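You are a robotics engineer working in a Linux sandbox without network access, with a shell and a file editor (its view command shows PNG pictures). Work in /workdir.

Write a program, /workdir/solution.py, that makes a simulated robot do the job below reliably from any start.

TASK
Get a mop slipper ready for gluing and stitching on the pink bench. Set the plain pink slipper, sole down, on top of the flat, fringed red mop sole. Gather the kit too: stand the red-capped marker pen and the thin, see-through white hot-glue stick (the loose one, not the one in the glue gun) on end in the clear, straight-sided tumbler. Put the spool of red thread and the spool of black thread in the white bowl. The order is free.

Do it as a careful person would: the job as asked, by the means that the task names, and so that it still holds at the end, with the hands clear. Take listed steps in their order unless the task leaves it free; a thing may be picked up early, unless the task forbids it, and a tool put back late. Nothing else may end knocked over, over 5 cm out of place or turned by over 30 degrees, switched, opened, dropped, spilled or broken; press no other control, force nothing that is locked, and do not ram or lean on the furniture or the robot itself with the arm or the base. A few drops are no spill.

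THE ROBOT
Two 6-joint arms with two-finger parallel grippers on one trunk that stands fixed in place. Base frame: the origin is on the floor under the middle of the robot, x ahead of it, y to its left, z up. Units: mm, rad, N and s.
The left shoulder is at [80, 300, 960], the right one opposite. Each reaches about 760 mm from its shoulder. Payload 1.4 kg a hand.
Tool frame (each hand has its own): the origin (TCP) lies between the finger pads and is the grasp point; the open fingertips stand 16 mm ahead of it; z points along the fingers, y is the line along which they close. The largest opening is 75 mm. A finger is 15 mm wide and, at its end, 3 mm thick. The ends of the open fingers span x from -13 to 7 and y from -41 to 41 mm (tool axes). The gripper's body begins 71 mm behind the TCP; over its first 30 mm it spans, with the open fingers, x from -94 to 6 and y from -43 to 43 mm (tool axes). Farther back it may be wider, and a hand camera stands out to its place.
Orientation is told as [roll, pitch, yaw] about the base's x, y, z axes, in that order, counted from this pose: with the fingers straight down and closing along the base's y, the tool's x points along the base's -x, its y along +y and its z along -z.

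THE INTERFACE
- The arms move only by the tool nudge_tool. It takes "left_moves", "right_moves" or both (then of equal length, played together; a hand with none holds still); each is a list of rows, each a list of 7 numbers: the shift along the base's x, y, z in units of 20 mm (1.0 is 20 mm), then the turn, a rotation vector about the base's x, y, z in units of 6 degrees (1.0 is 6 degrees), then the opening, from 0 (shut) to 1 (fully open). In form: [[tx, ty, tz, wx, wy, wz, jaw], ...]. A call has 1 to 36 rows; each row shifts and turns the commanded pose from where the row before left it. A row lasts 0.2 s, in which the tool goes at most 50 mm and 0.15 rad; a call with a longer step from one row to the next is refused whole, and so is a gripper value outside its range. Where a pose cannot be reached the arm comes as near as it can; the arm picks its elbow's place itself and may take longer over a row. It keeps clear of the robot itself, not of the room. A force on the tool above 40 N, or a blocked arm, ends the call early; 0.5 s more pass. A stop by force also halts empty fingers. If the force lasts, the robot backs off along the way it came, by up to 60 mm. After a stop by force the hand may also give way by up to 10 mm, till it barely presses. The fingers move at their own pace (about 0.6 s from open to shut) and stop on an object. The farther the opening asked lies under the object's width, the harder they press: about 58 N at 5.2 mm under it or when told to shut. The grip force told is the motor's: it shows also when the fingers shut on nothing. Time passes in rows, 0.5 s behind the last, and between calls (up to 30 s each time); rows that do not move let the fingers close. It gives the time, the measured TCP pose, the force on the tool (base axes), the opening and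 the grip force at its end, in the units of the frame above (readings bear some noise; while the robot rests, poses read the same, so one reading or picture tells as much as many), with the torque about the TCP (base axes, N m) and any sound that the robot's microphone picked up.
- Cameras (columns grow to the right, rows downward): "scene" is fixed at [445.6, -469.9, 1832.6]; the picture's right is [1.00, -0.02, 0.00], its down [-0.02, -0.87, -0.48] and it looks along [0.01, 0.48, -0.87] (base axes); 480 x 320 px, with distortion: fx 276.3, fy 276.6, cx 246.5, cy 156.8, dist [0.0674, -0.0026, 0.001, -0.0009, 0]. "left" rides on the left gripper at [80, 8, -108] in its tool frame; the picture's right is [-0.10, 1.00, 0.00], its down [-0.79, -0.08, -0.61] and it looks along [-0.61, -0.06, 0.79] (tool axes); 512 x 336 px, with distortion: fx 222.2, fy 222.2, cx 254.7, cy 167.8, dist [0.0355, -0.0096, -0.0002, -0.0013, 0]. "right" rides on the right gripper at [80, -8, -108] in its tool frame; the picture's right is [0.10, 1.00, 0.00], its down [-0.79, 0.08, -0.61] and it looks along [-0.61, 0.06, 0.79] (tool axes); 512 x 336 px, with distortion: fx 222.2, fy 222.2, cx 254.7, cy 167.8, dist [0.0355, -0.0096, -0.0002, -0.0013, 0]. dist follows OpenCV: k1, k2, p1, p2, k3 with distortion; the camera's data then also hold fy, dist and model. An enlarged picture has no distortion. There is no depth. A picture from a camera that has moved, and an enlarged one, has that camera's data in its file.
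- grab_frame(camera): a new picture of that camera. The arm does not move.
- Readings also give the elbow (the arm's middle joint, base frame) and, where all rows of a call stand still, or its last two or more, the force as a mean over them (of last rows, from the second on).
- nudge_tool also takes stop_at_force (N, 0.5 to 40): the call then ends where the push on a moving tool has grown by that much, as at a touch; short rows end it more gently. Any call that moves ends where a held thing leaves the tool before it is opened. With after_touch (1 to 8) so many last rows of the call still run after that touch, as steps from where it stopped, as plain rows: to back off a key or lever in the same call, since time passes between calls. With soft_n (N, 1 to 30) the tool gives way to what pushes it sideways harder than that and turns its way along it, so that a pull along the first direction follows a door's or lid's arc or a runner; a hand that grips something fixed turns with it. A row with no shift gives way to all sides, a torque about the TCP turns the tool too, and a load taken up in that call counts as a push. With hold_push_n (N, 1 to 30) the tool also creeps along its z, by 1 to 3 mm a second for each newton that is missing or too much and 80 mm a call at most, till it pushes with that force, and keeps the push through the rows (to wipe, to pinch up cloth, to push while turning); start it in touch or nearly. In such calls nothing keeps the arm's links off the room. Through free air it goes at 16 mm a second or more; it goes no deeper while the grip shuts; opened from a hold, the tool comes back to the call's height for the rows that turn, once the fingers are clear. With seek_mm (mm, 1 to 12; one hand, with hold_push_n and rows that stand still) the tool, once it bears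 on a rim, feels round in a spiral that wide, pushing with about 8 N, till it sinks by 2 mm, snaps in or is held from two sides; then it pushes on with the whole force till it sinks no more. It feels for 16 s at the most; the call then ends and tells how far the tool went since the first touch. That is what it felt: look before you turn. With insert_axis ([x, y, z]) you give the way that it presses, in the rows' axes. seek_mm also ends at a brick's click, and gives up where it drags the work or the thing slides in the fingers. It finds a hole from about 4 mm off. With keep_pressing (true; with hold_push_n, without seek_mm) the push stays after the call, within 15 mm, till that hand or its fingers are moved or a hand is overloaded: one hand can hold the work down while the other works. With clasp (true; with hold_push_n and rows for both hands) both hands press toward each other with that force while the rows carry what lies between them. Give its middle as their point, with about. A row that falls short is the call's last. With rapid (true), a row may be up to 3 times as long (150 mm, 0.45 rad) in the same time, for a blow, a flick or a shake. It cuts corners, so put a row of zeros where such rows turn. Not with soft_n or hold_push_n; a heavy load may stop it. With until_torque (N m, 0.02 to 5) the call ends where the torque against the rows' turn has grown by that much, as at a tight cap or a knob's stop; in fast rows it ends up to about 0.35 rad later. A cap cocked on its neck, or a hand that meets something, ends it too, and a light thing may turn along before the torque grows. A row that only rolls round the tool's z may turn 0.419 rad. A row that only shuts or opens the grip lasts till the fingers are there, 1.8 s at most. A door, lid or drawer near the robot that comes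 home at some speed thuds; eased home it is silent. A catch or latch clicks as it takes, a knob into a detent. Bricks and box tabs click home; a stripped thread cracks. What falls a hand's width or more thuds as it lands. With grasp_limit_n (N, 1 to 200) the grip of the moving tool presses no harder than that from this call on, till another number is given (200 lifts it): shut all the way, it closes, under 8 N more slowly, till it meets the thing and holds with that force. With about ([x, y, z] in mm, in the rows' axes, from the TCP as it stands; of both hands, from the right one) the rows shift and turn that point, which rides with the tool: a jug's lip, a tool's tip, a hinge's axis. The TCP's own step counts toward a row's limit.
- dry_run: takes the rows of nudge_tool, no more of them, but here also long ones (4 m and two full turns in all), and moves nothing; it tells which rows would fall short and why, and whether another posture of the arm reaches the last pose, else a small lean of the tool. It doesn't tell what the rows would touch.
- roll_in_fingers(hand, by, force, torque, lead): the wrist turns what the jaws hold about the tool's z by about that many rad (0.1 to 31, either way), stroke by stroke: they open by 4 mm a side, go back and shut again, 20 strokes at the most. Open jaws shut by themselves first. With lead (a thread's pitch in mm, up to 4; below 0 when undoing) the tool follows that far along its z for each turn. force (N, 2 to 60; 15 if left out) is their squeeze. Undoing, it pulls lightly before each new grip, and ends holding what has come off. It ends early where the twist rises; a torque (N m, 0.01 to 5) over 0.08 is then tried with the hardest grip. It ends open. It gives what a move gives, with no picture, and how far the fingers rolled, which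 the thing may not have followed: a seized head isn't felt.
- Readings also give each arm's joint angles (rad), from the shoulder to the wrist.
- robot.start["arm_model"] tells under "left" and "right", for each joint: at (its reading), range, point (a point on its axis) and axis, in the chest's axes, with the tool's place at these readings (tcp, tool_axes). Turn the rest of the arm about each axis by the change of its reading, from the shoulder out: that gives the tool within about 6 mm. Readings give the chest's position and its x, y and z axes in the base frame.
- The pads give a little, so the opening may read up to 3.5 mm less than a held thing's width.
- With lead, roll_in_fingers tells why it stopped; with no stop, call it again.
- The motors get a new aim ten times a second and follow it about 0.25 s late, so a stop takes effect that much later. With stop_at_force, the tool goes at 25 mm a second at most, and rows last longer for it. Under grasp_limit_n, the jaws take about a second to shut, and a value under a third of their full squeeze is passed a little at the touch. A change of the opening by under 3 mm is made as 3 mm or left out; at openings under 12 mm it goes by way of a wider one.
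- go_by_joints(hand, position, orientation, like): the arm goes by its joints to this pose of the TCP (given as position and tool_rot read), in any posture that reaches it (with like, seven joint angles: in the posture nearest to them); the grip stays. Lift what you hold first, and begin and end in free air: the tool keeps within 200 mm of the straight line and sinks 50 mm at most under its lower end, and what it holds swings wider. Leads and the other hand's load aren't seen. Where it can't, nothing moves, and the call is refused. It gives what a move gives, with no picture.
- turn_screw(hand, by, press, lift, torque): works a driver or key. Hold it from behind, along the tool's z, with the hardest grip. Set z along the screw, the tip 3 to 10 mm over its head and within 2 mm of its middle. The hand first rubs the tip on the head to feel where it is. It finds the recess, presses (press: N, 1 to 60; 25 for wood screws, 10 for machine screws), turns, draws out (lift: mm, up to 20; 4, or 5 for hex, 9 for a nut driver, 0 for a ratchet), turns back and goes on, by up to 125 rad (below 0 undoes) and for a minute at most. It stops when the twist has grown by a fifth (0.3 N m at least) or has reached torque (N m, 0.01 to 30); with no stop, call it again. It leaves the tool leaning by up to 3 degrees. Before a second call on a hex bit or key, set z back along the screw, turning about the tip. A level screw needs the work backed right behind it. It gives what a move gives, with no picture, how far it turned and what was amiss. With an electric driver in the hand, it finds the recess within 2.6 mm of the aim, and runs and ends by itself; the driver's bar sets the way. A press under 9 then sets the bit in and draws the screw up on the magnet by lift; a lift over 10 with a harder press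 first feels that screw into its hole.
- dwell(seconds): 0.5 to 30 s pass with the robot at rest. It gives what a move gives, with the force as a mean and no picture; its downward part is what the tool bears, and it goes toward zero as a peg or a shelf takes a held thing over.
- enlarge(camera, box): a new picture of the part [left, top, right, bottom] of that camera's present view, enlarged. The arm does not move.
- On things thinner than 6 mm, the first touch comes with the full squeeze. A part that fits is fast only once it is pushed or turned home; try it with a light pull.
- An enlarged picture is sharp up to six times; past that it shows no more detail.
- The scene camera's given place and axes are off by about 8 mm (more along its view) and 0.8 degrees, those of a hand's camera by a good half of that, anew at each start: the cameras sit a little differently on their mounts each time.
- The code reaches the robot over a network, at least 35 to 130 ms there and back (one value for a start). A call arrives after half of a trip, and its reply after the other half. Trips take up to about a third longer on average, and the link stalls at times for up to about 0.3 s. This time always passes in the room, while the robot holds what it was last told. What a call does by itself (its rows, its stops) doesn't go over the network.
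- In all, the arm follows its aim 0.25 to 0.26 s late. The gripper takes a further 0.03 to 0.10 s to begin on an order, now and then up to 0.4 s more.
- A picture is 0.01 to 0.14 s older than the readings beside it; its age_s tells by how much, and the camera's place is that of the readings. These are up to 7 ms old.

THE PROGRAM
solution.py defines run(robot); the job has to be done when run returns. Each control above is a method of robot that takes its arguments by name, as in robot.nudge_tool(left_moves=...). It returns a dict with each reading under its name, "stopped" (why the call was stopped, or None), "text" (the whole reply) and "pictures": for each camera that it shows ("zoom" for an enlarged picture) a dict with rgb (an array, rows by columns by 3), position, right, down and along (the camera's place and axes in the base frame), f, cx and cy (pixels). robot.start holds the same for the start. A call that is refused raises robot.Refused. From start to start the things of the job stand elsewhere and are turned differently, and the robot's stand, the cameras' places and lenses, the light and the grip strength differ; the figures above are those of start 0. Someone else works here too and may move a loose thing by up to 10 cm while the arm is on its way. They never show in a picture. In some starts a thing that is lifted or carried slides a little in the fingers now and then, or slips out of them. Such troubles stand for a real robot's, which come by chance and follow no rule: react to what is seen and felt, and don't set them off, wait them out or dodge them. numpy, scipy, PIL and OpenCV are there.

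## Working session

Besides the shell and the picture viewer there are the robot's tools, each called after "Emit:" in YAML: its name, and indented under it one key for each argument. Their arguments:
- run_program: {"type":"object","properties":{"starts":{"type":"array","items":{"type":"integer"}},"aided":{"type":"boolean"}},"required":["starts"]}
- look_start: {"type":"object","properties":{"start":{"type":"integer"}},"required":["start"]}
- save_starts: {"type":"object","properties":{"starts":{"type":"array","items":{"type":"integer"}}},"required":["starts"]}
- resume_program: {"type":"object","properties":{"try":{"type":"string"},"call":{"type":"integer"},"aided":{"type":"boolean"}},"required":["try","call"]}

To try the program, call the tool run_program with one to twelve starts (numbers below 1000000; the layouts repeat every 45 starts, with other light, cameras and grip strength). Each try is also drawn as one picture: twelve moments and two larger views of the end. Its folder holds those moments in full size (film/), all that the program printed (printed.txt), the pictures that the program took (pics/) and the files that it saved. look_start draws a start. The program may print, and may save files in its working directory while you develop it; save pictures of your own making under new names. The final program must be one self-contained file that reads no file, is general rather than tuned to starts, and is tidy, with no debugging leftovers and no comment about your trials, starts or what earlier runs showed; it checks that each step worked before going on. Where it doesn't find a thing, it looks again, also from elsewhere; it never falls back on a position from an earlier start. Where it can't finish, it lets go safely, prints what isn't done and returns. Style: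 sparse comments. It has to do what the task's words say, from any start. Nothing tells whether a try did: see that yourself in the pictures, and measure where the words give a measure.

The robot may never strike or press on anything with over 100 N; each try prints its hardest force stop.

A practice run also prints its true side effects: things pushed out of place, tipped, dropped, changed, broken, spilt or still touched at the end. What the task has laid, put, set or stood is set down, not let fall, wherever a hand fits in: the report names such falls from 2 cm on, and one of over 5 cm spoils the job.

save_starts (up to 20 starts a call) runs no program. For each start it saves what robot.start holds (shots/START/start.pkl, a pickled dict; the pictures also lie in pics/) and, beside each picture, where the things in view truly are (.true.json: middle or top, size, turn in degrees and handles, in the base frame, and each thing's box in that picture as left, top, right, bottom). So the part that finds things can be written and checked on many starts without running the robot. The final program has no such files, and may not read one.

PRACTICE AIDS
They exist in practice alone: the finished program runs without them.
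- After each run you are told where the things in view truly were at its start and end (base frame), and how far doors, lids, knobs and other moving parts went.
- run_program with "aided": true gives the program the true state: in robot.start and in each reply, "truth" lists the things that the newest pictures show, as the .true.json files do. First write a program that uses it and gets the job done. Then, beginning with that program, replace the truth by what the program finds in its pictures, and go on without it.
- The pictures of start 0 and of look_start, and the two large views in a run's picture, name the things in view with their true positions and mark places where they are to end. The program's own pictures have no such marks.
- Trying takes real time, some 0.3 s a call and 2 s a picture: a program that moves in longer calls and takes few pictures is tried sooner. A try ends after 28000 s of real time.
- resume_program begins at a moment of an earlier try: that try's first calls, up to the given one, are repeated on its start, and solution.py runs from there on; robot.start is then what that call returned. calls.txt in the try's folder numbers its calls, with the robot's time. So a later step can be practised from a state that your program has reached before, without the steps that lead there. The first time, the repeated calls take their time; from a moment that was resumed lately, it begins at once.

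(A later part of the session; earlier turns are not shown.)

```bash
cd /workdir; cat src/c_vision.py
```

```text
# ---------------------------------------------------------------- seeing

def gripper_parts(gap):
    """Corners and padding of the fingers, the body and the camera, in the tool's axes."""
    finger = np.array([(7, 0, 16), (-7, 0, 16), (7, 3, 16), (-7, 3, 16), (7, 0, -65), (7, 28, -65), (-66, 0, -65),
                       (-66, 12, -65)]) + gap / 2 * Y
    body = grid((-94, 7), (-48, 48), (-58, -90)).T
    return [(finger, 0), (finger * [1, -1, 1], 0), (body, 0), (grid((-43.,), (0,), (-100, -190)).T, 38),
            (np.array([(0., 0, -112), (80, 0, -108)]), 22)]


def camera_pose(picture):
    return pose(picture['position'], np.array([picture['right'], picture['down'], picture['along']]).T)


class View:
    """One picture, with the best knowledge of where it was taken from."""

    def __init__(self, picture, camera):
        self.camera, self.rgb = camera, np.float32(picture['rgb'])
        self.told = self.pose = camera_pose(picture)
        self.f = np.array([picture['f'], picture.get('fy', picture['f'])])
        self.centre = np.array([picture['cx'], picture['cy']])
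        self.dist = np.array(picture.get('dist', np.zeros(5)), float)
        self.size = np.array(self.rgb.shape[1::-1])
        self.plain = self.joints = None
        self.robot = np.zeros(self.rgb.shape[:2], np.uint8)
        self.slopes = {}

    def pixels(self, local):
        depth = local[..., 2:]
        xy = np.where(depth > 10, local[..., :2] / np.maximum(depth, 10), 9)
        if self.dist.any():
            k1, k2, p1, p2, _ = self.dist
            x, y = xy[..., 0], xy[..., 1]
            r2 = np.minimum(x * x + y * y, 2.5)
            xy = xy * (1 + k1 * r2 + k2 * r2 * r2 + 2 * p1 * y + 2 * p2 * x)[..., None] + r2[..., None] * [p2, p1]
        return xy * self.f + self.centre

    def project(self, points, T=None):
        T = self.pose if T is None else T
        return self.pixels((points - T[..., None, :3, 3]) @ T[..., :3, :3])

    def scale(self, point):
        return self.f[0] / max((point - self.pose[:3, 3]) @ self.pose[:3, 2], 50)

    def inside(self, uv):
        return ((uv > 3) & (uv < self.size - 4)).all(-1)

    @staticmethod
    def sample(image, uv):
        if not uv.size:
            return np.zeros(uv.shape[:-1] + image.shape[2:], image.dtype)
        maps = np.float32(uv).reshape(-1, uv.shape[-2], 2)
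        values = cv2.remap(image, maps, None, cv2.INTER_LINEAR, borderMode=cv2.BORDER_CONSTANT)
        return values.reshape(uv.shape[:-1] + image.shape[2:])

    def paint(self, image, points, padding, value):
        ahead = points[(points - self.pose[:3, 3]) @ self.pose[:3, 2] > 12]
        if len(ahead):
            hull = cv2.convexHull(np.int32(self.project(ahead).clip(-3000, 3000)))
            cv2.fillConvexPoly(image, hull, value)
            cv2.polylines(image, [hull], True, value, int(2 * padding * self.scale(ahead.mean(0))) + 3)

    def normals(self, points, tangents):
        uv = self.project(points)
        along = unit(self.project(points + .2 * tangents) - uv)
        return uv, along[:, ::-1] * [1, -1]

    def response(self, uv, normals, weights, blur):
        """The share of the expected colour step that is found across each edge point."""
        blur = round(max(blur, .8) * 2.5) / 2.5
        if blur not in self.slopes:
            smooth = cv2.GaussianBlur(self.rgb, (0, 0), blur) / self.plain
            gain = np.sqrt(2 * np.pi * (blur ** 2 + 1)) / 8
            self.slopes[blur] = [cv2.Sobel(smooth, -1, dx, 1 - dx, scale=gain) for dx in (1, 0)]
        return sum(np.einsum('...kc,kc->...k', self.sample(slope, uv), np.float32(weights * normals[:, [i]]))
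                   for i, slope in enumerate(self.slopes[blur]))

    def outline(self, shape, T, cover):
        """The edge points of a shape that this view should show, and how many it has in all."""
        points, tangents, weights = shape.edges(apply(inv(T), self.pose[:3, 3])[0])
        points, tangents = apply(T, points), tangents @ T[:3, :3].T
        uv, normals = self.normals(points, tangents)
        shown = self.inside(uv) & (self.sample(cover, uv) <= np.maximum(points[:, 2] - BENCH, 0))
        return points[shown], uv[shown], normals[shown], weights[shown], len(points)

    def support(self, shape, T, cover):
        """How well the picture bears out a pose, and the share of the outline that it shows."""
        points, uv, normals, weights, count = self.outline(shape, T, cover)
        if len(points) < 4:
            return 0.0, 0.0
        found = self.response(uv, normals, weights, 1.5 * shape.rough * self.scale(T[:3, 3]))
        return agreement(found).mean(), len(points) / count

    def match(self, shape, T, cover, window):
        """Nearest true edges: model points, pixels per mm of motion, offsets in pixels, and their spread."""
        points, uv, normals, weights, _ = self.outline(shape, T, cover)
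        if len(points) < 4:
            return np.zeros((0, 3)), np.zeros((0, 3)), np.zeros(0), np.zeros(0)
        rough = shape.rough * self.scale(T[:3, 3])
        window = window + rough
        offsets = np.linspace(-window, window, 21)
        found = self.response(uv + offsets[:, None, None] * normals, normals, weights, max(rough, window / 5))
        peak = (found[1:-1] >= found[:-2]) & (found[1:-1] > found[2:])
        best = 1 + np.argmax(peak * np.minimum(found, 1.2)[1:-1] * np.exp(-(offsets[1:-1, None] / window) ** 2), 0)
        a, b, c = (found[best + k, np.arange(len(uv))] for k in (-1, 0, 1))
        offset = offsets[best] + window / 20 * (a - c) / np.minimum(a - 2 * b + c, -1e-6)
        slope = np.stack([((self.project(points + axis) - uv) * normals).sum(1) for axis in np.eye(3)], 1)
        good = (b > .25) & (b >= a) & (b > c)
        return points[good], slope[good], offset[good], np.hypot(.5, rough) / np.minimum(b[good] / .6, 1)

    def guesses(self, shape, spots, cover, count=3):
        """The (x, y, yaw) among the spots at which the shape fits the picture best."""
        middle = spots + Z * shape.cloud[:, 2].mean()
        spots = spots[self.inside(self.project(middle))]
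        if shape.seed and len(spots):
            height, colour = shape.seed
            smooth = cv2.GaussianBlur(self.rgb, (0, 0), 1) / self.plain
            tint = np.concatenate([self.sample(smooth, part[:, None])[:, 0] for part in
                                   np.array_split(self.project(spots + height * Z), len(spots) // 30000 + 1)])
            spots = spots[(tint - PLAIN) @ contrast(colour, PLAIN) > .3]
        found = []
        blocks = (spots[:, :2] // (.25 * (self.pose[2, 3] - BENCH) + 30)) @ [1, 100]
        for block in np.unique(blocks):
            some = spots[blocks == block]
            middle = some.mean(0)
            moves = np.float32((some - middle) @ self.pose[:3, :3])[:, None]
            scores = np.zeros((len(shape.yaws), len(some)))
            for k, yaw in enumerate(shape.yaws):
                T = pose(middle, turn(Z, yaw))
                points, tangents, weights = shape.edges(apply(inv(T), self.pose[:3, 3])[0])
                if len(points) < 8:
                    continue
                points = apply(T, points)
                _, normals = self.normals(points, tangents @ T[:3, :3].T)
                uv = self.pixels(np.float32(apply(inv(self.pose), points)) + moves)
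                shown = self.inside(uv) & (self.sample(cover, uv) <= points[:, 2] - BENCH)
                votes = agreement(self.response(uv, normals, weights, .45 * shape.step * self.scale(middle)))
                scores[k] = (votes * shown).sum(1) / (.7 * shown.sum(1) + .3 * len(points))
            found.append(np.c_[scores.max(0), some[:, :2], shape.yaws[scores.argmax(0)]])
        found = np.vstack(found + [np.zeros((0, 4))])
        best = []
        while len(found) and len(best) < count:
            best.append(found[found[:, 0].argmax()])
            found = found[norm(found[:, 1:3] - best[-1][1:3], axis=1) > 4 * shape.step]
        return [b for b in best if b[0] > .25]


def agreement(response):
    return np.clip(response / .55, -1, 1) * np.clip(2.2 - .4 * np.abs(response), .3, 1)


def fingertip(bright, near):
    """The pixel at the top of the dark finger in a window round the expected one."""
    corner = np.int32(near) - 26
    window = cv2.resize(bright[corner[1]:corner[1] + 70, corner[0]:corner[0] + 52], None, fx=4, fy=4,
                        interpolation=cv2.INTER_CUBIC)
    level = np.percentile(window, [5, 60]) @ [.7, .3]
    for _ in range(2):
        dark = cv2.morphologyEx(np.uint8(window < level), cv2.MORPH_OPEN, np.ones((5, 5)))
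        count, labels, stats, _ = cv2.connectedComponentsWithStats(dark)
        if count < 2:
            return near + 100
        rows, columns = np.nonzero(labels == 1 + stats[1:, cv2.CC_STAT_AREA].argmax())
        top = rows.min()
        middle = int(columns[rows < top + 10].mean())
        behind = window[max(0, top - 14):max(1, top - 6), max(0, middle - 10):middle + 10]
        level = (np.median(behind) + np.median(window[rows, columns][rows < top + 50])) / 2
    return corner + (np.c_[columns, rows][rows < top + 12].mean(0) + .5) / 4 - .5


def robust_step(J, offset, spread, information, deviation, window):
    """One Gauss-Newton step against a Gaussian prior, with stray edges weighed down."""
    step = np.zeros(len(deviation))
    for width in (window, window / 2, window / 4):
        weight = 1 / (1 + ((offset - J @ step) / np.maximum(spread, width)) ** 2) / (2.5 * spread) ** 2
        H = information + J.T @ (J * weight[:, None])
        step = np.linalg.solve(H, J.T @ (weight * offset) - information @ deviation)
    return step, H


def twist_rows(points, slope, pivot):
    return np.c_[slope, np.cross(points - pivot, slope)]


class Thing:
    def __init__(self, name, slot):
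        self.name, self.slot, self.shape = name, slice(slot, slot + 3), SHAPES[name][0]
        self.known = False      # it lies in the open and its place is in the map
        self.stowed = None      # its pose in the bowl or the tumbler, from the middle of that vessel
        self.done = False
        self.tries = 0


class Map:
    """One Kalman filter over the places of the things and the errors of the cameras and arms."""
    SLOTS = {'scene': slice(0, 6), 'left': slice(6, 21), 'right': slice(21, 36)}
    # Per arm: six joint offsets, a shift of the whole arm, and the twist of its camera on the mount.
    ARM_SPREAD = np.r_[rad([.4, .25, .25, 2.3, 2.3, 2.3]), .8, .8, .8, 4.5, 4.5, 4.5, rad([.4, .4, .4])]
    JITTER = {'scene': np.r_[.1, .1, .1, rad([.01] * 3)], 'hand': np.r_[1.2, 1.2, 1.2, rad([.3] * 3)]}
    UNKNOWN = np.array([15, 15, .3])

    def __init__(self, start):
        self.things = {name: Thing(name, 36 + 3 * k) for k, name in enumerate(SHAPES)}
        self.x = np.zeros(36 + 3 * len(SHAPES))
        self.P = np.diag(np.r_[9, 9, 13, rad([.7] * 3), self.ARM_SPREAD, self.ARM_SPREAD,
                               np.tile(self.UNKNOWN, len(SHAPES))] ** 2)
        self.mount = {h: inv(read_pose(start, h)) @ camera_pose(start['pictures'][h]) for h in SIDE}
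        self.home = {h: ik(h, read_pose(start, h))[0] for h in SIDE}
        self.front = np.inf     # the bench reaches at least this near to the robot

    def known(self, but=()):
        return [t for t in self.things.values() if t.known and t not in but]

    def place(self, thing, x=None):
        px, py, yaw = (self.x if x is None else x)[thing.slot]
        return pose((px, py, BENCH), turn(Z, yaw))

    def contents(self, vessel):
        clouds = [apply(t.stowed, t.shape.cloud) for t in self.things.values()
                  if t.stowed is not None and GOALS[t.name] == vessel.name]
        return np.vstack(clouds + [np.zeros((0, 3))]) + self.place(vessel)[:3, 3]

    def put(self, thing, shape, place, spread):
        thing.shape, thing.known, thing.stowed = shape, True, None
        self.front = min(self.front, place[0])
        self.x[thing.slot] = place
        self.P[thing.slot, :] = self.P[:, thing.slot] = 0
        self.loosen(thing, spread)

    def loosen(self, thing, mm):
        self.P[thing.slot, thing.slot] += np.diag([mm, mm, mm / 60]) ** 2

    def errors(self, hand, x):
        """Joint offsets, and the shift by which the arm reads the true place in its home posture."""
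        error, home = x[self.SLOTS[hand]], self.home[hand]
        at = fk(hand, np.array([home, home + error[:6]]))[:, :3, 3]
        return error[:6] - sag(home), error[6:9] + at[0] - at[1]

    def tool(self, hand, q, x=None):
        """Where the fingers truly are when the joints read q."""
        offsets, shift = self.errors(hand, self.x if x is None else x)
        return shifted(fk(hand, q + offsets + sag(q)), shift)

    def joints(self, hand, T):
        offsets, shift = self.errors(hand, self.x)
        q, spare = ik(hand, shifted(T, -shift))
        return q - offsets - sag(q - offsets), spare

    def eye(self, view, x):
        error = x[self.SLOTS[view.camera]]
        if view.camera == 'scene':
            return twisted(view.told, error)
        return self.tool(view.camera, view.joints, x) @ twisted(self.mount[view.camera], error[9:])

    def eye_slopes(self, view, x):
        A, T = np.zeros((6, len(x))), self.eye(view, x)
        for k in range(len(x))[self.SLOTS[view.camera]]:
            A[:, k] = twist_between(T, self.eye(view, x + 1e-4 * (np.arange(len(x)) == k))) / 1e-4
        return A

    def cover(self, view, but, x=None):
        """Per pixel, the height of the tallest thing that may hide what lies there."""
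        cover = np.zeros_like(view.robot)
        for thing in sorted(self.known([but]), key=lambda t: t.shape.cloud[:, 2].max()):
            cloud = thing.shape.cloud
            view.paint(cover, apply(self.place(thing, x), cloud), 1, int(cloud[:, 2].max()))
        return np.maximum(cover, view.robot)

    def rough_turns(self, view, covariance):
        """Twists of a poorly known camera that bring the outlines near their edges."""
        blank = np.zeros_like(view.robot)
        parts = [view.outline(t.shape, self.place(t), blank) for t in self.known()]
        points, _, normals, weights = (np.concatenate(p) for p in list(zip(*parts))[:4])
        if len(points) < 20:
            return [np.zeros(6)]
        rng = np.random.default_rng(0)

        def scores(twists, blur):
            uv = view.project(points, twisted(view.pose, twists))
            return (agreement(view.response(uv, normals, weights, blur)) * (view.sample(view.robot, uv) == 0)).sum(1)

        twists = rng.multivariate_normal(np.zeros(6), 1.5 * covariance, 2500)
        twists = twists[np.argsort(-scores(twists, 4))[:24]]
        for share, blur in ((.25, 3), (.12, 2), (.06, 2)):
            tries = twists[:, None] + share * rng.multivariate_normal(np.zeros(6), covariance, (len(twists), 60))
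            found = scores(tries.reshape(-1, 6), blur).reshape(len(twists), -1)
            twists = tries[np.arange(len(twists)), found.argmax(1)][np.argsort(-found.max(1))[:len(twists) // 2]]
        return twists

    def adjust(self, view, things, covariance, start, windows):
        n = len(self.x)
        information, deviation = np.linalg.inv(covariance), start
        A = np.c_[self.eye_slopes(view, self.x), np.eye(6)]
        H, covers = information, None
        for window in windows + (None,):
            x = self.x + deviation[:n]
            view.pose = twisted(self.eye(view, x), deviation[n:])
            covers = covers or {t: self.cover(view, t, x) for t in things}
            if window is None or not things:
                break
            rows = []
            for thing in things:
                T = self.place(thing, x)
                points, slope, offset, spread = view.match(thing.shape, T, covers[thing], window)
                J = -twist_rows(points, slope, view.pose[:3, 3]) @ A
                J[:, thing.slot] = twist_rows(points, slope, T[:3, 3])[:, [0, 1, 5]] * [1, 1, len(thing.shape.yaws) > 1]
                rows.append((J, offset, spread))
            step, H = robust_step(*map(np.concatenate, zip(*rows)), information, deviation, window)
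            deviation = deviation + step
        return deviation, H, {t: view.support(t.shape, self.place(t, x), covers[t]) for t in things}

    def fuse(self, view):
        """Takes a picture into the map. Gives each known thing's support and shown share."""
        n = len(self.x)
        for thing in self.known():
            self.loosen(thing, .3)
        covariance = np.zeros((n + 6, n + 6))
        covariance[:n, :n] = self.P
        covariance[n:, n:] = np.diag(self.JITTER['scene' if view.camera == 'scene' else 'hand'] ** 2)
        view.pose = self.eye(view, self.x)
        A = np.c_[self.eye_slopes(view, self.x), np.eye(6)]
        doubt = A @ covariance @ A.T
        starts = [np.zeros(n + 6)]
        if view.camera != 'scene' and np.sqrt(np.trace(doubt[3:, 3:])) > rad(1.2) and self.known():
            starts = [covariance @ A.T @ np.linalg.solve(doubt, twist) for twist in self.rough_turns(view, doubt)]
        fits = [self.adjust(view, self.known(), covariance, start, (8, 5, 3, 2)) for start in starts]
        deviation, _, seen = max(fits, key=lambda fit: sum(s * share for s, share in fit[2].values()))
        good = [t for t, (support, share) in seen.items() if support > .5 and share > .2]
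        deviation, H, better = self.adjust(view, good, covariance, deviation * bool(good), (3, 2, 2))
        self.x = self.x + deviation[:n]
        self.P = np.linalg.inv(H)[:n, :n]
        return {**seen, **better}

    def fuse_fingertips(self, views, gap):
        """Fixes a hand camera's place on its mount by where the open fingertips show."""
        view = views[0]
        slots = np.arange(len(self.x))[self.SLOTS[view.camera]][9:]
        tips = np.array([(3.9, side * (gap / 2 + 1.75), 13.4) for side in (-1, 1)])

        def expected(twist):
            return view.project(tips, twisted(self.mount[view.camera], twist)).ravel()

        bright = np.max([v.rgb.max(2) for v in views], 0)
        now = expected(self.x[slots])
        miss = np.concatenate([fingertip(bright, uv) for uv in now.reshape(2, 2)]) - now
        H = np.zeros((4, len(self.x)))
        H[:, slots] = np.array([(expected(self.x[slots] + 1e-4 * e) - now) / 1e-4 for e in np.eye(6)]).T
        S = np.linalg.inv(H @ self.P @ H.T + .6 ** 2 * np.eye(4))
        if miss @ S @ miss < 25:
            gain = self.P @ H.T @ S
            self.x, self.P = self.x + gain @ miss, self.P - gain @ H @ self.P
        return miss @ S @ miss < 25

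    def polish(self, shape, place, views, covers):
        """Refines a guess over several views. Gives the place, its support and how much of it showed."""
        information = np.diag(1 / self.UNKNOWN ** 2)
        place = np.array(place, float)
        for window in (1.5 * shape.step, shape.step, 2, 1.5, None):
            T = pose((*place[:2], BENCH), turn(Z, place[2]))
            if window is None:
                break
            matches = [v.match(shape, T, c, max(2, window * v.scale(T[:3, 3]))) for v, c in zip(views, covers)]
            points, slope, offset, spread = map(np.concatenate, zip(*matches))
            J = twist_rows(points, slope, T[:3, 3])[:, [0, 1, 5]] * [1, 1, len(shape.yaws) > 1]
            place += robust_step(J, offset, spread, information, np.zeros(3), window)[0]
        support, share = np.array([v.support(shape, T, c) for v, c in zip(views, covers)]).T
        return place, support @ share / (share.sum() + .12), share.sum()

    def overlaps(self, thing, shape, place):
        cloud = apply(pose((*place[:2], BENCH), turn(Z, place[2])), shape.cloud[::3])
        for other in self.known([thing]):
            if {thing.name, other.name} == {'slipper', 'mop sole'}:
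                continue
            low = other.shape.cloud[other.shape.cloud[:, 2] < cloud[:, 2].max() - BENCH + other.shape.rest + 8]
            hull = cv2.convexHull(np.float32(apply(self.place(other), low)[:, :2]))
            if np.mean([cv2.pointPolygonTest(hull, tuple(p), True) > 2 for p in cloud[:, :2]]) > .25:
                return True
        return False

    def search(self, thing, views, near=None, within=140):
        """The best (support, shape, place) for a thing, over the whole bench or near a point."""
        covers = [self.cover(view, thing) for view in views]
        best = (0.0, None, None)
        for shape in SHAPES[thing.name]:
            spots = grid(np.arange(420, 860, shape.step), np.arange(-570, 640, shape.step), (BENCH,)).T
            if near is not None:
                spots = spots[norm(spots[:, :2] - near[:2], axis=1) < within]
            if thing.name == 'slipper':
                mop = self.things['mop sole']
                spots = spots[(mop.known & (norm(spots[:, :2] - self.x[mop.slot][:2], axis=1) < 75)) == bool(shape.rest)]
            guesses = [g for view, cover in zip(views, covers) for g in view.guesses(shape, spots, cover)]
            guesses = [g for g in sorted(guesses, key=lambda g: -g[0]) if not self.overlaps(thing, shape, g[1:])]
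            guesses = [g[1:] for g in guesses[:4]]
            if isinstance(shape, Convex):
                guesses += [g + np.pi * Z for g in guesses[:1]]
            for guess in guesses:
                place, support, _ = self.polish(shape, guess, views, covers)
                if support > best[0]:
                    best = (support, shape, place)
        return best
```

```bash
cd /workdir; cat src/d_arm.py
```

```text
# ---------------------------------------------------------------- moving

class Setback(Exception):
    """A step did not go as planned."""


class Arm:
    """Moves the fingers to true poses, allowing for the joints' friction and play."""
    FRICTION = rad([.19, .52, .42, .36, .3, .28])
    PLAY = rad([.14, .05, .05, .05, .05, .05])
    WIDEST = 75.0

    def __init__(self, robot, hand, world):
        self.robot, self.hand, self.world = robot, hand, world
        self.reading = self.aim = self.q = ik(hand, read_pose(robot.start, hand))[0]
        self.gap = robot.start[hand + '_finger_gap']
        self.jaw = self.WIDEST
        self.held = self.grip = None    # the thing in the fingers, and its pose in the tool's axes

    @property
    def tool(self):
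        return self.world.tool(self.hand, self.q)

    def send(self, rows, **options):
        for part in np.array_split(rows, -(-len(rows) // 36)):
            moves = np.c_[part, np.full(len(part), self.jaw / self.WIDEST)].tolist()
            reply = self.robot.nudge_tool(**{self.hand + '_moves': moves}, **options)
            self.reading = ik(self.hand, read_pose(reply, self.hand))[0]
            self.q = np.clip(self.q, self.reading - self.PLAY, self.reading + self.PLAY)
            self.gap = reply[self.hand + '_finger_gap']
            if reply['stopped']:
                self.aim = self.reading
                raise Setback(reply['stopped'])

    def follow(self, path, touching=False):
        """Plays a list of joint vectors, one a row."""
        lead, last, aims = self.aim - self.reading, self.q, [self.aim]
        full = self.FRICTION + self.PLAY
        lead = lead + self.reading - self.q
        for q in path:
            lead = np.clip(lead + 4 * (q - last), np.minimum(lead, -full), np.maximum(lead, full))
            aims.append(q + lead)
            last = q
        poses = fk(self.hand, np.array(aims))
        steps = np.array([twist_between(a, b) for a, b in zip(poses, poses[1:])] + [np.zeros(6)])
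        splits = np.ceil(np.maximum(norm(steps[:, :3], axis=1) / 48, norm(steps[:, 3:], axis=1) / .145) + 1e-9)
        self.aim = aims[-1]
        self.send(np.repeat(steps / splits[:, None], splits.astype(int), 0) / np.repeat([20, rad(6)], 3))
        if not touching:
            self.aim = np.clip(self.aim, self.reading - 1.8 * self.FRICTION, self.reading + 1.8 * self.FRICTION)

    @staticmethod
    def timing(A, B, pace):
        twist = twist_between(A, B)
        rows = int(1.5 * max(norm(twist[:3]), 330 * norm(twist[3:])) / pace) + 1
        t = np.arange(1, rows + 1)[:, None] / rows
        return t * t * (3 - 2 * t), twist

    def line(self, A, B, pace):
        share, twist = self.timing(A, B, pace)
        return self.world.joints(self.hand, twisted(A, share * twist))[0]

    def swing(self, A, B, pace):
        a, b = self.world.joints(self.hand, np.array([A, B]))[0]
        return a + self.timing(A, B, pace)[0] * (b - a)

    def go(self, T, pace=14, within=None, touching=False):
        """Goes straight to a pose; with `within`, corrects until the fingers are that near."""
        self.follow(self.line(self.tool, T, pace), touching)
        for _ in range(4 if within else 0):
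            if norm(self.tool[:3, 3] - T[:3, 3]) < within:
                break
            self.follow(self.line(self.tool, T, pace), touching)

    def set_jaw(self, gap, **options):
        self.jaw = min(gap, self.WIDEST)
        self.send(np.zeros((2, 6)), **options)


# ---------------------------------------------------------------- planning

Move = namedtuple('Move', 'cost pose entry gap')


def gripper_distance(points, gap):
    x, y, z = points[..., 0], np.abs(points[..., 1]), points[..., 2]
    back, out = 16 - z, y - gap / 2
    finger = np.maximum.reduce([-back, back - 88, x - 7, .83 * (-7 - .66 * back - x), -out, .95 * (out - 3 - .31 * back)])
    body = np.maximum.reduce([x - 8, -94 - x, y - 48, z + 58, -101 - z])
    wrist = np.sqrt((x + 43) ** 2 + y * y + (z - np.clip(z, -260, -100)) ** 2) - 38
    off_rod = np.maximum(y - 6, 0) ** 2 + (z + 110) ** 2
    rod = np.sqrt((x - np.clip(x, 0, 80)) ** 2 + off_rod) - 7
    camera = np.sqrt((x - 80) ** 2 + off_rod) - 20
    return np.minimum.reduce([finger, body, wrist, rod, camera])


def gripper_floor(poses, gap):
    """Height above the bench of the gripper's lowest point, the fingertips apart."""
    return np.min([apply(poses, points[points[:, 2] < 0])[..., 2].min(-1) - padding
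                   for points, padding in gripper_parts(gap)], 0) - BENCH


def clearance(poses, gap, obstacles):
    clear = gripper_floor(poses, gap) + 3
    if len(poses) and len(obstacles):
        middle = poses[:, :3, 3].mean(0)
        near = np.float32(obstacles[norm(obstacles - middle, axis=1) < 230 + np.ptp(poses[:, :3, 3], axis=0).max()])
        for k in range(0, len(poses) if len(near) else 0, 100):
            local = apply(np.float32(inv(poses[k:k + 100])), near)
            clear[k:k + 100] = np.minimum(clear[k:k + 100], gripper_distance(local, gap).min(1))
    return clear


def shortfall(value, wanted, scale, least):
    """A cost that grows as a margin falls under what is wanted, and is infinite under the least."""
    return np.where(value < least, np.inf, (np.maximum(wanted - value, 0) / scale) ** 2)


def aligned(a, b):
    """The shortest turns that take the unit vector a to the unit vectors b."""
    axis = np.cross(a, b)
    return turn(unit(axis + 1e-9 * X), np.arctan2(norm(axis, axis=-1), b @ a))


def about(poses, point, R):
    return pose(point + (R @ (poses[..., :3, 3] - point)[..., None])[..., 0], R @ poses[..., :3, :3])


def bearing(hand, point):
    return np.arctan2(*(point - base(hand))[1::-1])


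class Planner:
    """Chooses poses of the fingers that the arm can reach with the gripper clear of everything."""

    def __init__(self, world):
        self.world = world
        self.least = 3.0

    def obstacles(self, but=()):
        clouds = [apply(self.world.place(t), t.shape.cloud) for t in self.world.known(but)]
        return np.vstack(clouds + [self.world.contents(t) for t in self.world.known(but)] + [np.zeros((0, 3))])

    def strain(self, hand, poses):
        q, spare = self.world.joints(hand, poses)
        return shortfall(spare, 14, 9, .3) + shortfall(joint_margin(q), .15, .1, .015)

    def raised(self, hand, T, height):
        """The pose above T, leant outward as far as the arm needs to get there."""
        T = shifted(T, height * Z)
        lean = rad(np.arange(0, 70, 2))
        poses = about(T, T[:3, 3], turn(turn(Z, bearing(hand, T[:3, 3])) @ -Y, lean))
        return poses[np.argmin(np.minimum(self.strain(hand, poses), 1e3) + 25 * lean)]

    def ranked(self, hand, poses, cost, gaps, obstacles, count=1, way=Z, lifts=(0, 22, 50)):
        """The cheapest poses that can be reached, and left along `way`, with the gripper clear."""
        cost = cost + self.strain(hand, poses)
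        way = np.broadcast_to(way, (len(poses), 3))
        order = np.argsort(cost)[:np.isfinite(cost).sum()]
        moves = []
        for part in np.array_split(order, len(order) // 150 + 1):
            if not len(part) or (len(moves) >= count and moves[count - 1][0] < cost[part[0]]):
                break
            for gap in gaps:
                k, clear = part, np.full(len(part), np.inf)
                for lift in lifts:
                    clear = np.minimum(clear, clearance(shifted(poses[k], lift * way[k]), gap, obstacles))
                    k, clear = k[clear >= self.least], clear[clear >= self.least]
                moves += [(c, i, gap) for c, i in zip(cost[k] + shortfall(clear, 12, 3.5, 0), k)]
            moves.sort()
        return [Move(c, poses[i], way[i], gap) for c, i, gap in moves[:count]]

    def grasps(self, arm, thing, count, ends=(0,)):
        """Ways to take a thing; a pen is taken at one of `ends`, in mm from its middle."""
        shape, place = thing.shape, self.world.place(thing)
        obstacles = self.obstacles()
        if isinstance(shape, Lathe) and not shape.lying:
            swing, pitch, roll, height, depth = grid(
                rad(np.r_[-120:-30:15, -30:31:10, 45:121:15]), rad(np.r_[-12:48:6, 48:78:3]),
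                rad([0, -16, 16, -30, 30, -43, 43, -55, 55]), (28, 36), (4, 9, 13))
            R = pointing(bearing(arm.hand, place[:3, 3]) + swing, pitch, roll)
            poses = pose(place[:3, 3] + height[:, None] * Z - depth[:, None] * R[:, :, 2], R)
            cost = .5 * swing ** 2 + (pitch - .35) ** 2 + 14 * roll ** 2 + .3 * (height > 30) + ((depth - 4) / 3.5) ** 2
            cost = cost + shortfall(height + (16 - depth) * R[:, 2, 2] - 34 * np.abs(R[:, 2, 1]), 10, 3, 5)
            gaps = (64, 48)
        else:
            if isinstance(shape, Convex):
                # The slipper has upright sides only at the back of its vamp.
                middle, tips, gaps = shape.rest + 40, shape.rest + 33, (75,)
                ends, tilts, skews = (-14, -3), (0, -6, 6), (0, -8, 8)
                obstacles = self.obstacles([thing])
            else:
                middle, tips, gaps = shape.radius, max(0, .45 * (shape.radius - 4)), 2 * shape.radius + np.array([28, 15])
                tilts, skews = np.array([0, -.5, .5, -1, 1]) * min(1.7 * shape.radius, 14), (0,)
            flip, pitch, tilt, skew, end = grid((0, np.pi), rad(np.arange(-36, 62, 4)), rad(tilts), rad(skews), ends)
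            R = turn(X, tilt) @ pointing(flip + skew, pitch)
            anchor = np.c_[7 * np.clip(pitch / rad(30), -1, 1), 0 * pitch, 16 + 0 * pitch]
            height = tips + 7 * np.abs(np.sin(pitch)) - anchor[:, 0] * np.sin(pitch) + 8 * np.abs(tilt)
            point = np.c_[end, (middle - height) * np.tan(tilt), height]
            poses = place @ pose(point - (R @ anchor[..., None])[..., 0], R)
            cost = 1.5 * pitch ** 2 + 1.5 * (tilt / np.max(rad(tilts))) ** 2 + 200 * skew ** 2
            if isinstance(shape, Convex):
                own = gripper_distance(apply(inv(poses), apply(place, shape.cloud)), 400).min(1)
                cost = cost + shortfall(own, 8, 4, -3) + (end - ends[0]) / 3
        if norm(arm.tool[:3, 3] - place[:3, 3]) < 190:
            cost = cost + np.minimum(6 * norm(rotvec(poses[:, :3, :3] @ arm.tool[:3, :3].T), axis=1), 1.5)
        return self.ranked(arm.hand, poses, cost, gaps, obstacles, count)

    def into_tumbler(self, hand, thing, grip):
        shape, tumbler = thing.shape, self.world.things['tumbler']
        centre, (floor, rim) = self.world.place(tumbler)[:3, 3], tumbler.shape.profile[1:]
        axis = grip[:3, 0]
        middle = apply(grip, shape.radius * Z)[0]
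        axis = axis * np.sign(axis @ middle)
        foot = middle + shape.half * axis
        facing = bearing(hand, centre)
        lean, toward, spin = np.c_[grid((0,), (0,), rad(np.arange(0, 360, 12))),
                                   grid(rad([7, 14, 20]), rad(np.arange(0, 360, 45)), rad(np.arange(0, 360, 12)))]
        up = turn(Z, facing + toward) @ turn(Y, lean) @ Z
        R = aligned(Z, up) @ turn(Z, spin) @ aligned(axis, -Z)
        # The first pen keeps to one side, and the second to the side away from it.
        inside = self.world.contents(tumbler)
        side = unit(centre[:2] - inside[:, :2].mean(0)) if len(inside) else (turn(Z, facing) @ -Y)[:2]
        poses, costs, ways = [], [], []
        for offset, drop in product((9, 4, 0), (1, 7, 13, 18, 28, 38)):
            run = (rim[1] - floor[1] - drop) * up[:, :2] / up[:, 2:]
            low = offset * side - run / 2
            room = np.minimum(floor[0] - norm(low, axis=1), rim[0] - 2 - norm(low + run, axis=1)) - shape.radius
            point = centre + np.c_[low, floor[1] + drop + shape.radius * np.sin(lean)]
            poses.append(pose(point - R @ foot, R))
            costs.append(shortfall(room, 12, 3.5, 3) + 8 * lean ** 2 + (drop / 15) ** 3 + (9 - offset) / 9)
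            ways.append(up)
        poses, costs, ways = map(np.concatenate, (poses, costs, ways))
        costs = costs + self.strain(hand, shifted(poses, (rim[1] + 15) * ways))
        return self.ranked(hand, poses, costs, (2 * shape.radius + 13,), self.obstacles([thing]), 1, ways, (0, 30))

    def into_bowl(self, hand, thing, grip):
        bowl = self.world.things['bowl']
        centre = self.world.place(bowl)[:3, 3]
        facing = bearing(hand, centre)
        swing, pitch, roll, toward, out = grid(rad([-90, -65, -40, -20, 0, 20, 40, 65, 90]), rad(np.arange(0, 78, 5.5)),
                                               rad([0, -22, 22, -44, 44]), rad(np.arange(0, 360, 45)), (17, 28, 40))
        R = pointing(facing + swing, pitch, roll)
        cloud = apply(grip, thing.shape.cloud[::5])
        spot = out[:, None] * (turn(Z, facing + toward) @ X)
        body = (cloud - cloud.mean(0)) @ np.swapaxes(R, 1, 2) + spot[:, None]
        spot[:, 2] = (np.interp(norm(body[..., :2], axis=2), *bowl.shape.profile.T) - body[..., 2]).max(1)
        poses = pose(centre + spot - R @ cloud.mean(0), R)
        tilt = np.arccos(np.minimum(np.abs((R @ grip[:3, :3] @ thing.shape.frame[:3, 2])[:, 2]), 1))
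        cost = .3 * swing ** 2 + roll ** 2 + np.minimum(30 * tilt ** 2, 2) + tilt + ((out - 17) / 12) ** 2
        inside = self.world.contents(bowl)
        if len(inside):
            apart = cKDTree(inside[:, :2]).query((centre + spot)[:, :2])[0] - thing.shape.radius
            cost = cost + shortfall(apart, 5, 3, -99)
        else:
            cost = cost + .5 * (1 - np.cos(toward))
        drops = np.array([1, 10, 20, 32])
        poses = shifted(poses, drops[:, None, None] * Z).reshape(-1, 4, 4)
        cost = (cost + (drops[:, None] / 7) ** 2).ravel()
        return self.ranked(hand, poses, cost, (2 * thing.shape.radius + 10,), self.obstacles([thing]))

    def onto_mop(self, hand, thing, grip):
        place = self.world.place(self.world.things['mop sole'])
        flip, skew, tilt, pull = grid((0, np.pi), rad([0, -3, 3, -6, 6, -10, 10]), rad(np.arange(0, 19, 2)),
                                      (0, 6, 13, 21))
        facing = turn(Z, bearing(hand, place[:3, 3]))
        R = turn(facing @ -Y, tilt) @ place[:3, :3] @ turn(Z, flip + skew)
        lowest = (R @ slab(SLIPPER_OUTLINE, (thing.shape.rest,)).T)[:, 2].min(1)
        point = place[:3, 3] - pull[:, None] * (facing @ X) + (MOP_TOP + 1 - lowest)[:, None] * Z
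        cost = 2 * (flip > 0) + (skew / rad(4)) ** 2 + (tilt / rad(4)) ** 2 + (pull / 5) ** 2
        return self.ranked(hand, pose(point, R) @ inv(grip), cost, (75,), self.obstacles([thing]))

    def onto_bench(self, hand, thing, grip):
        """The best way to set a held thing on a free part of the bench where it is easy to take again, or None."""
        x, y, yaw = grid(self.world.front + np.arange(0, 220, 25), np.arange(-450, 460, 25), rad(np.arange(0, 360, 20)))
        places = pose(np.c_[x, y, BENCH + 1 - thing.shape.rest + 0 * x], turn(Z, yaw))
        points = apply(places, thing.shape.cloud[::len(thing.shape.cloud) // 25])[..., :2]
        obstacles = self.obstacles([thing])
        room = cKDTree(obstacles[:, :2]).query(points)[0].min(1)
        goal = self.world.things[GOALS[thing.name]]
        out = places[:, :2, 3] - base('left' if self.world.x[goal.slot][1] > 0 else 'right')[:2]
        askew = np.sin(yaw - np.arctan2(out[:, 1], out[:, 0])) * (len(thing.shape.yaws) > 1)
        cost = (shortfall(room, 70, 18, 15) + shortfall(points[..., 0].min(1) - self.world.front, 15, 15, -25)
                + shortfall(-norm(out, axis=1), -540, 50, -9e3) + 4 * askew ** 2
                + norm(places[:, :2, 3] - self.world.x[thing.slot][:2], axis=1) / 150)
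        gap = min(2 * thing.shape.radius + 15, Arm.WIDEST)
        return next(iter(self.ranked(hand, places @ inv(grip), cost, (gap,), obstacles)), None)

    def setting(self, hand, thing, grip):
        """The best way to set a held thing in its place, or None."""
        way = {'bowl': self.into_bowl, 'tumbler': self.into_tumbler, 'mop sole': self.onto_mop}[GOALS[thing.name]]
        return next(iter(way(hand, thing, grip)), None)

    def taking(self, arm, thing, aside=False):
        """The grasp that is best for both taking a thing and setting it in its place (or aside), or None."""
        if GOALS[thing.name] == 'tumbler':
            end = thing.shape.half - 1.4 * thing.shape.radius - 4
            grasps = [g for share in ((-1, -.5, 0, .5, 1) if aside else (-1, 1))
                      for g in self.grasps(arm, thing, 2 if aside else 14, (share * end,))]
        else:
            grasps = self.grasps(arm, thing, 3 if aside or GOALS[thing.name] == 'bowl' else 40)
        best = None
        for grasp in sorted(grasps, key=lambda g: g.cost):
            if best and grasp.cost >= best.cost:
                break
            grip = inv(grasp.pose) @ self.world.place(thing)
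            setting = (self.onto_bench if aside else self.setting)(arm.hand, thing, grip)
            if setting and (not best or grasp.cost + setting.cost < best.cost):
                best = grasp._replace(cost=grasp.cost + setting.cost)
        return best

    def choose(self, arms, things):
        """The next (arm, thing, aside): the first easy one, else the least hard; None if nothing can be done."""
        options = []
        for aside in (False, True):
            for thing in things:
                for arm in sorted(arms, key=lambda a: -SIDE[a.hand] * self.world.x[thing.slot][1]):
                    move = self.taking(arm, thing, aside)
                    if move and move.cost < 8 and not aside:
                        return arm, thing, aside
                    if move:
                        options.append((move.cost + 14 * aside + 5 * thing.tries * (1 + aside), arm, thing, aside))
            if options and min(o[0] for o in options) < 16:
                break
        return min(options, key=lambda o: o[0])[1:] if options else None

    def route(self, arm, goal):
        """Joint path to a pose: up, across above everything, and down."""
        obstacles = self.obstacles()
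        best = None
        for height in np.arange(0, 220, 20):
            level = min(arm.tool[2, 3], goal[2, 3]) + height
            A, B = (self.raised(arm.hand, T, level - T[2, 3]) if level > T[2, 3] + 5 else T for T in (arm.tool, goal))
            poses = self.world.tool(arm.hand, arm.swing(A, B, 20))
            clear = clearance(poses, arm.gap, obstacles)
            if arm.held:
                # What is held may pivot between the pads on the way.
                cloud = apply(pose(R=turn(Y, rad([-11, 0, 11]))) @ arm.grip, arm.held.shape.cloud[::3])
                load = apply(poses, cloud.reshape(-1, 3))
                clear = np.minimum(clear, load[..., 2].min(1) - BENCH)
                if len(obstacles):
                    clear = np.minimum(clear, cKDTree(obstacles).query(load, distance_upper_bound=40)[0].min(1) - 4)
            away = np.minimum(*(norm(poses[:, :3, 3] - T[:3, 3], axis=1) for T in (arm.tool, goal)))
            margin = (clear - np.minimum(3 + .3 * away, 16 if arm.held else 28)).min()
            if best is None or margin > best[0] + 1:
                best = (margin, np.vstack([arm.line(arm.tool, A, 22), arm.swing(A, B, 36), arm.line(B, goal, 22)]))
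            if margin > 0:
                break
        return best[1]
```

```bash
cd /workdir; cat src/e_job.py; cat dev/tail.py dev/mk.py
```

```text
# ---------------------------------------------------------------- the job

class Job:
    # Vantage points of the right hand (x, y, z, pitch, roll); the left hand's are mirrored.
    VANTAGES = [(400, -250, 995, 14, 0), (480, -170, 990, 27, 30), (490, -360, 990, 27, -35)]
    FURTHER = [(480, -60, 990, 30, -20), (560, -250, 1000, 40, 60), (480, -450, 990, 30, 10), (330, -250, 990, 5, 0)]

    def __init__(self, robot):
        self.robot = robot
        self.world = Map(robot.start)
        self.planner = Planner(self.world)
        self.arms = {hand: Arm(robot, hand, self.world) for hand in SIDE}
        self.plain = {}

    # ---- looking

    def view(self, camera, reply):
        view = View(next(iter(reply['pictures'].values())), camera)
        if camera in SIDE:
            view.joints = self.arms[camera].q
        view.pose = self.world.eye(view, self.world.x)
        for arm in self.arms.values():
            parts = gripper_parts(arm.gap)
            if arm.held:
                parts.insert(0, (apply(arm.grip, arm.held.shape.cloud), 3))
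            if camera == arm.hand:
                for points, _ in parts[:-2]:
                    view.paint(view.robot, apply(arm.tool, points), 3, 255)
            elif camera == 'scene':
                for points, padding in parts:
                    view.paint(view.robot, apply(arm.tool, points), padding + 4, 255)
                joints = skeleton(arm.hand, arm.q)
                for link in (joints[:2], joints[1:]):
                    view.paint(view.robot, link, 55, 255)
        if camera not in self.plain:
            uv = view.project(grid(np.arange(520, 850, 15), np.arange(-450, 500, 15), (BENCH,)).T)
            uv = uv[view.inside(uv)]
            self.plain[camera] = np.median(view.sample(view.rgb, uv[view.sample(view.robot, uv) == 0]), 0)
        view.plain = self.plain[camera]
        return view

    def snap(self, camera):
        return self.view(camera, self.robot.grab_frame(camera=camera))

    def zoom(self, point, width):
        """The scene camera's enlarged view of the bench round a point."""
        wide = View(self.robot.start['pictures']['scene'], 'scene')
        wide.pose = self.world.eye(wide, self.world.x)
        point = np.r_[point[:2], BENCH + 35]
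        half = max(40, width / 2 * wide.scale(point)) * np.array([1, 2 / 3])
        middle = np.clip(wide.project(point[None])[0], half, wide.size - half)
        return self.view('scene', self.robot.enlarge(camera='scene', box=np.r_[middle - half, middle + half].tolist()))

    def overview(self):
        return [self.zoom(np.array(p), 640) for p in product((540, 740), (-380, -120, 140, 410))]

    def locate(self, thing, views, near=None, within=140):
        support, shape, place = self.world.search(thing, views, near, within)
        if support > .55:
            self.world.put(thing, shape, place, 8)
        return support > .55

    def review(self, views, target=None):
        """Takes pictures into the map, and follows up the things that are not where they were."""
        seen = [self.world.fuse(view) for view in views]
        for thing in self.world.known():
            support, share = np.array([s.get(thing, (0, 0)) for s in seen]).T
            support, share = support @ share / max(share.sum(), 1e-6), share.sum()
            if share < .35 or support > (.93 if thing is target else .5):
                continue
            here = self.world.x[thing.slot].copy()
            better, shape, place = self.world.search(thing, views, here, 140 if support < .7 else 25)
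            if better > max(.55, support + .03):
                self.world.put(thing, shape, place, 6)
                for view in views:
                    self.world.fuse(view)
            elif support < .3 and share > .6:
                thing.known = False

    def vantage(self, arm, x, y, z, pitch, roll):
        point = np.array([x, -y * SIDE[arm.hand], z], float)
        T = pose(point, pointing(bearing(arm.hand, point), rad(pitch), -rad(roll) * SIDE[arm.hand]))
        self.travel(arm, T)
        return self.snap(arm.hand)

    def survey(self):
        for arm in self.arms.values():
            arm.go(shifted(arm.tool, [-60, 0, 80]), 30)
            self.park(arm)
        self.snap('scene')
        views = self.overview()
        for thing in self.world.things.values():
            self.locate(thing, views)
        for view in views:
            self.world.fuse(view)
        for arm in self.arms.values():
            views = [self.vantage(arm, *v) for v in self.VANTAGES]
            self.world.fuse_fingertips(views, arm.gap)
            self.review(views)
            for thing in self.world.things.values():
                if not thing.known:
                    self.locate(thing, views)
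            self.park(arm)

    def find(self, thing):
        """Looks for a thing with the arms out of the way, and then from each hand."""
        for arm in self.arms.values():
            self.park(arm)
        views = self.overview()
        self.review(views)
        if self.locate(thing, views):
            return
        for arm in sorted(self.arms.values(), key=lambda a: -SIDE[a.hand] * self.world.x[thing.slot][1]):
            for vantage in [] if arm.held else self.VANTAGES + self.FURTHER:
                view = self.vantage(arm, *vantage)
                self.world.fuse(view)
                if self.locate(thing, [view]):
                    break
            self.park(arm)
            if thing.known:
                return
        raise Setback(f'the {thing.name} is not to be seen')

    # ---- handling

    def travel(self, arm, T):
        arm.follow(self.planner.route(arm, T))

    def park(self, arm):
        T = pose((235, 300 * SIDE[arm.hand], 975), pointing(0, 0))
        if norm(arm.tool[:3, 3] - T[:3, 3]) > 40:
            self.travel(arm, T)

    def approach(self, arm, target, plan, height):
        """Hovers over the planned pose until a fresh look at the target agrees with the plan."""
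        looked = False
        for _ in range(5):
            move = plan()
            if move is None:
                raise Setback(f'no way to reach the {target.name}')
            hover = self.planner.raised(arm.hand, shifted(move.pose, height * (move.entry - Z)), height)
            twist = twist_between(arm.tool, hover)
            if looked and norm(twist[:3]) < 30 and norm(twist[3:]) < .25:
                return move, hover
            if not arm.held and arm.jaw != move.gap:
                arm.set_jaw(move.gap)
            self.travel(arm, hover)
            self.review([self.snap(arm.hand), self.zoom(self.world.x[target.slot], 480)], target)
            if not target.known:
                raise Setback(f'the {target.name} has gone')
            looked = True
        raise Setback(f'the {target.name} does not keep its place')

    def take(self, arm, thing):
        move, hover = self.approach(arm, thing, lambda: self.planner.taking(arm, thing), 70)
        arm.jaw = move.gap
        arm.go(hover, 20)
        above = thing.shape.cloud[:, 2].max() + BENCH + 6 - apply(move.pose, 16 * Z)[0, 2]
        arm.go(self.planner.raised(arm.hand, move.pose, above), within=1.2)
        if thing.name == 'glue stick':
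            arm.go(shifted(move.pose, -4 * Z), 6, touching=True)
        else:
            arm.go(move.pose, 7, within=2, touching=True)
        arm.set_jaw(0, grasp_limit_n=30)
        self.world.loosen(thing, 8)
        grip = inv(arm.tool) @ self.world.place(thing)
        grip[1, 3] = (inv(move.pose) @ self.world.place(thing))[1, 3]
        if arm.gap < 2.5:
            raise Setback(f'the fingers missed the {thing.name}')
        arm.held, arm.grip, thing.known = thing, grip, False
        arm.go(self.planner.raised(arm.hand, arm.tool, 45), 10)

    def set_down(self, arm, thing):
        goal = self.world.things[GOALS[thing.name]]
        height = {'bowl': 66, 'tumbler': 115, 'mop sole': 45}[goal.name]
        move, hover = self.approach(arm, goal, lambda: self.planner.setting(arm.hand, thing, arm.grip), height)
        arm.go(hover, within=2)
        arm.go(shifted(move.pose, 12 * move.entry), 12, within=1.5)
        arm.go(move.pose, 5, touching=True)
        place = arm.tool @ arm.grip
        arm.set_jaw(move.gap)
        arm.held = None
        if goal.name == 'bowl':
            self.planner.stowed[thing.name] = apply(place, thing.shape.cloud)
        if goal.name == 'tumbler':
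            top = thing.shape.half * 2 + 12
            self.planner.stowed[thing.name] = rings([(30, 100), (45, top), (0, top)]) + self.world.place(goal)[:3, 3]
        if goal.name == 'mop sole':
            self.world.put(thing, SHAPES['slipper'][1], (*place[:2, 3], np.arctan2(place[1, 0], place[0, 0])), 8)
        arm.go(self.planner.raised(arm.hand, arm.tool, 65), 12)

    def recover(self, arm):
        arm.set_jaw(arm.gap + 14)
        arm.held = None
        arm.go(self.planner.raised(arm.hand, arm.tool, 50), 12)

    def deliver(self, thing):
        arm = self.arms['left' if thing.name == 'slipper' else 'right']
        for _ in range(3):
            try:
                for needed in (self.world.things[GOALS[thing.name]], thing):
                    if not needed.known:
                        self.find(needed)
                self.take(arm, thing)
                self.set_down(arm, thing)
                return True
            except Setback:
                self.recover(arm)
        return False


def run(robot):
    job = Job(robot)
    job.survey()
    for name in GOALS:
        if not job.deliver(job.world.things[name]):
            print('Not done:', name)
        if name in ('slipper', 'marker'):
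            job.park(job.arms['left' if name == 'slipper' else 'right'])


# ===== development logging =====
import pickle as _pk, time as _tm, traceback as _tb
np.set_printoptions(precision=1, suppress=True, linewidth=220)
_NOTES = []
_LOG = []
def _note(*a):
    _NOTES.append('%3d ' % len(_LOG) + ' '.join(str(x) for x in a))
class _Proxy:
    def __init__(s, r): s._r = r; s.start = r.start; s.Refused = r.Refused; _LOG.append(('start', None, r.start))
    def __getattr__(s, n):
        def f(**k):
            rep = getattr(s._r, n)(**k); _LOG.append((n, k, rep))
            if rep.get('stopped'): _note('STOPPED', rep['stopped'])
            return rep
        return f
def _short(x):
    if isinstance(x, Thing): return x.name
    if isinstance(x, Arm): return x.hand
    if isinstance(x, Move): return 'Move(c%.1f p%s pitch%.0f gap%.0f)' % (x.cost, x.pose[:3, 3], np.degrees(np.arccos(-x.pose[2, 2].clip(-1, 1))), x.gap)
    if isinstance(x, np.ndarray) and x.shape == (4, 4): return str(x[:3, 3])
    if isinstance(x, (list, tuple)): return '[' + ','.join(_short(y) for y in x) + ']'
    if isinstance(x, dict): return ' '.join('%s:%s' % (_short(k)[:5], _short(v)) for k, v in x.items() if not (isinstance(v, tuple) and v[1] == 0))
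    if isinstance(x, (float, np.floating)): return '%.2f' % x
    if isinstance(x, View): return x.camera
    if isinstance(x, Shape): return 'lying' if x.lying else 'rest' if x.rest else 'S'
    if callable(x): return 'f'
    return str(x)
def _wrap(cls, name, show_args=True, extra=None):
    if not hasattr(cls, name): return
    f = getattr(cls, name)
    def g(self, *a, **k):
        try: r = f(self, *a, **k)
        except Setback as e:
            if not getattr(e, 'told', 0): _note('SETBACK in', name, e); e.told = 1
            raise
        if extra != 'quiet': _note(name, _short([x for x in a if not isinstance(x, list)]) if show_args else '', '->', _short(r) if r is not None else '', extra(self, a, k, r) if extra else '')
        return r
    setattr(cls, name, g)
_VIEWS = []
def _fz(w, a, k, r):
    v = a[0]
    _VIEWS.append((len(_LOG), v.camera, np.uint8(v.rgb), v.pose.copy(), v.f, v.centre, v.dist, v.plain, v.robot, {t.name: (SHAPES[t.name].index(t.shape), w.x[t.slot].copy()) for t in w.known()}))
    return ''
def _force(s): return next(r for n, k, r in _LOG[::-1] if 'left_position' in r)[s.hand + '_ft_force']
_wrap(Map, 'fuse', extra=_fz); _wrap(Map, 'search'); _wrap(Map, 'fuse_fingertips', extra=lambda w, a, k, r: w.x[w.SLOTS[a[0][0].camera]][9:12])
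_wrap(Arm, 'go', extra=lambda s, a, k, r: 'err %s F %s gap %s n=%s' % (s.tool[:3, 3] - a[0][:3, 3], _force(s), s.gap, k.get('within')) + ' ' + _held(s))
_wrap(Arm, 'set_jaw', extra=lambda s, a, k, r: 'gap %s at %s' % (s.gap, s.tool[:3, 3]))
_wrap(Planner, 'taking')
for _n in ('approach', 'take', 'set_down', 'deliver', 'recover', 'find', 'is_done', 'shift', 'check_grip'): _wrap(Job, _n)
_wrap(Job, 'travel', extra=lambda s, a, k, r: 'err %s gap %s' % (a[0].tool[:3, 3] - a[1][:3, 3], a[0].gap) + ' ' + _held(a[0]))
_wrap(Job, 'survey', extra=lambda s, a, k, r: '\n'.join([''] + ['    %s %s %s' % (h, np.degrees(s.world.x[Map.SLOTS[h]][:6]), s.world.x[Map.SLOTS[h]][6:12]) for h in SIDE] + ['    ' + ' '.join('%s %s' % (t.name[:5], s.world.x[t.slot] * [1, 1, 57.3]) for t in s.world.known())]))
def _truth():
    T = next((r['truth'] for n, k, r in _LOG[::-1] if r.get('truth')), [])
    return T
_TN = {'slipper': 'right-foot plain slipper', 'bowl': 'white bowl', 'marker': 'marker pen', 'red spool': 'thread spool', 'black spool': 'thread spool'}
def _tell(thing, near):
    c = [t for t in _truth() if t['name'] == _TN.get(thing.name, thing.name)]
    if not c: return ''
    t = min(c, key=lambda t: norm(np.array(t['centre']) - near))
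    return 'TRUE %s foot %.0f tilt %s yaw %.0f d=%s' % (t['centre'], t['foot_top_z'][0], t['tilt'], t['yaw'], np.array(t['centre']) - near)
def _held(arm):
    if not arm.held: return ''
    T = arm.tool @ arm.grip
    c = arm.held.shape.cloud
    return _tell(arm.held, apply(T, (c.max(0) + c.min(0)) / 2 * [0, 0, 1])[0])
_run = run
def run(robot):
    t0 = _tm.process_time()
    try:
        p = _Proxy(robot); _run(p)
        if robot.start.get('truth'): p.grab_frame(camera='scene')
    except Exception:
        _note(_tb.format_exc()); raise
    finally:
        _note('cpu %.0f' % (_tm.process_time() - t0))
        open('notes.txt', 'w').write('\n'.join(_NOTES) + '\n'); _pk.dump(_LOG, open('log.pkl', 'wb'))
        _pk.dump([v[:2] + (None,) + v[3:8] + (None, v[9]) for v in _VIEWS], open('views.pkl', 'wb'))
import glob,sys
src=''.join(open(f).read() for f in sorted(glob.glob('/workdir/src/[a-y]_*.py')))
open('/workdir/dev/sol.py','w').write(src.rstrip()+'\n')
if len(sys.argv)>1:
    tail=''.join(open(f).read() for f in sys.argv[1:] if f!='final')
    open('/workdir/solution.py','w').write(src.rstrip()+'\n'+tail)
```

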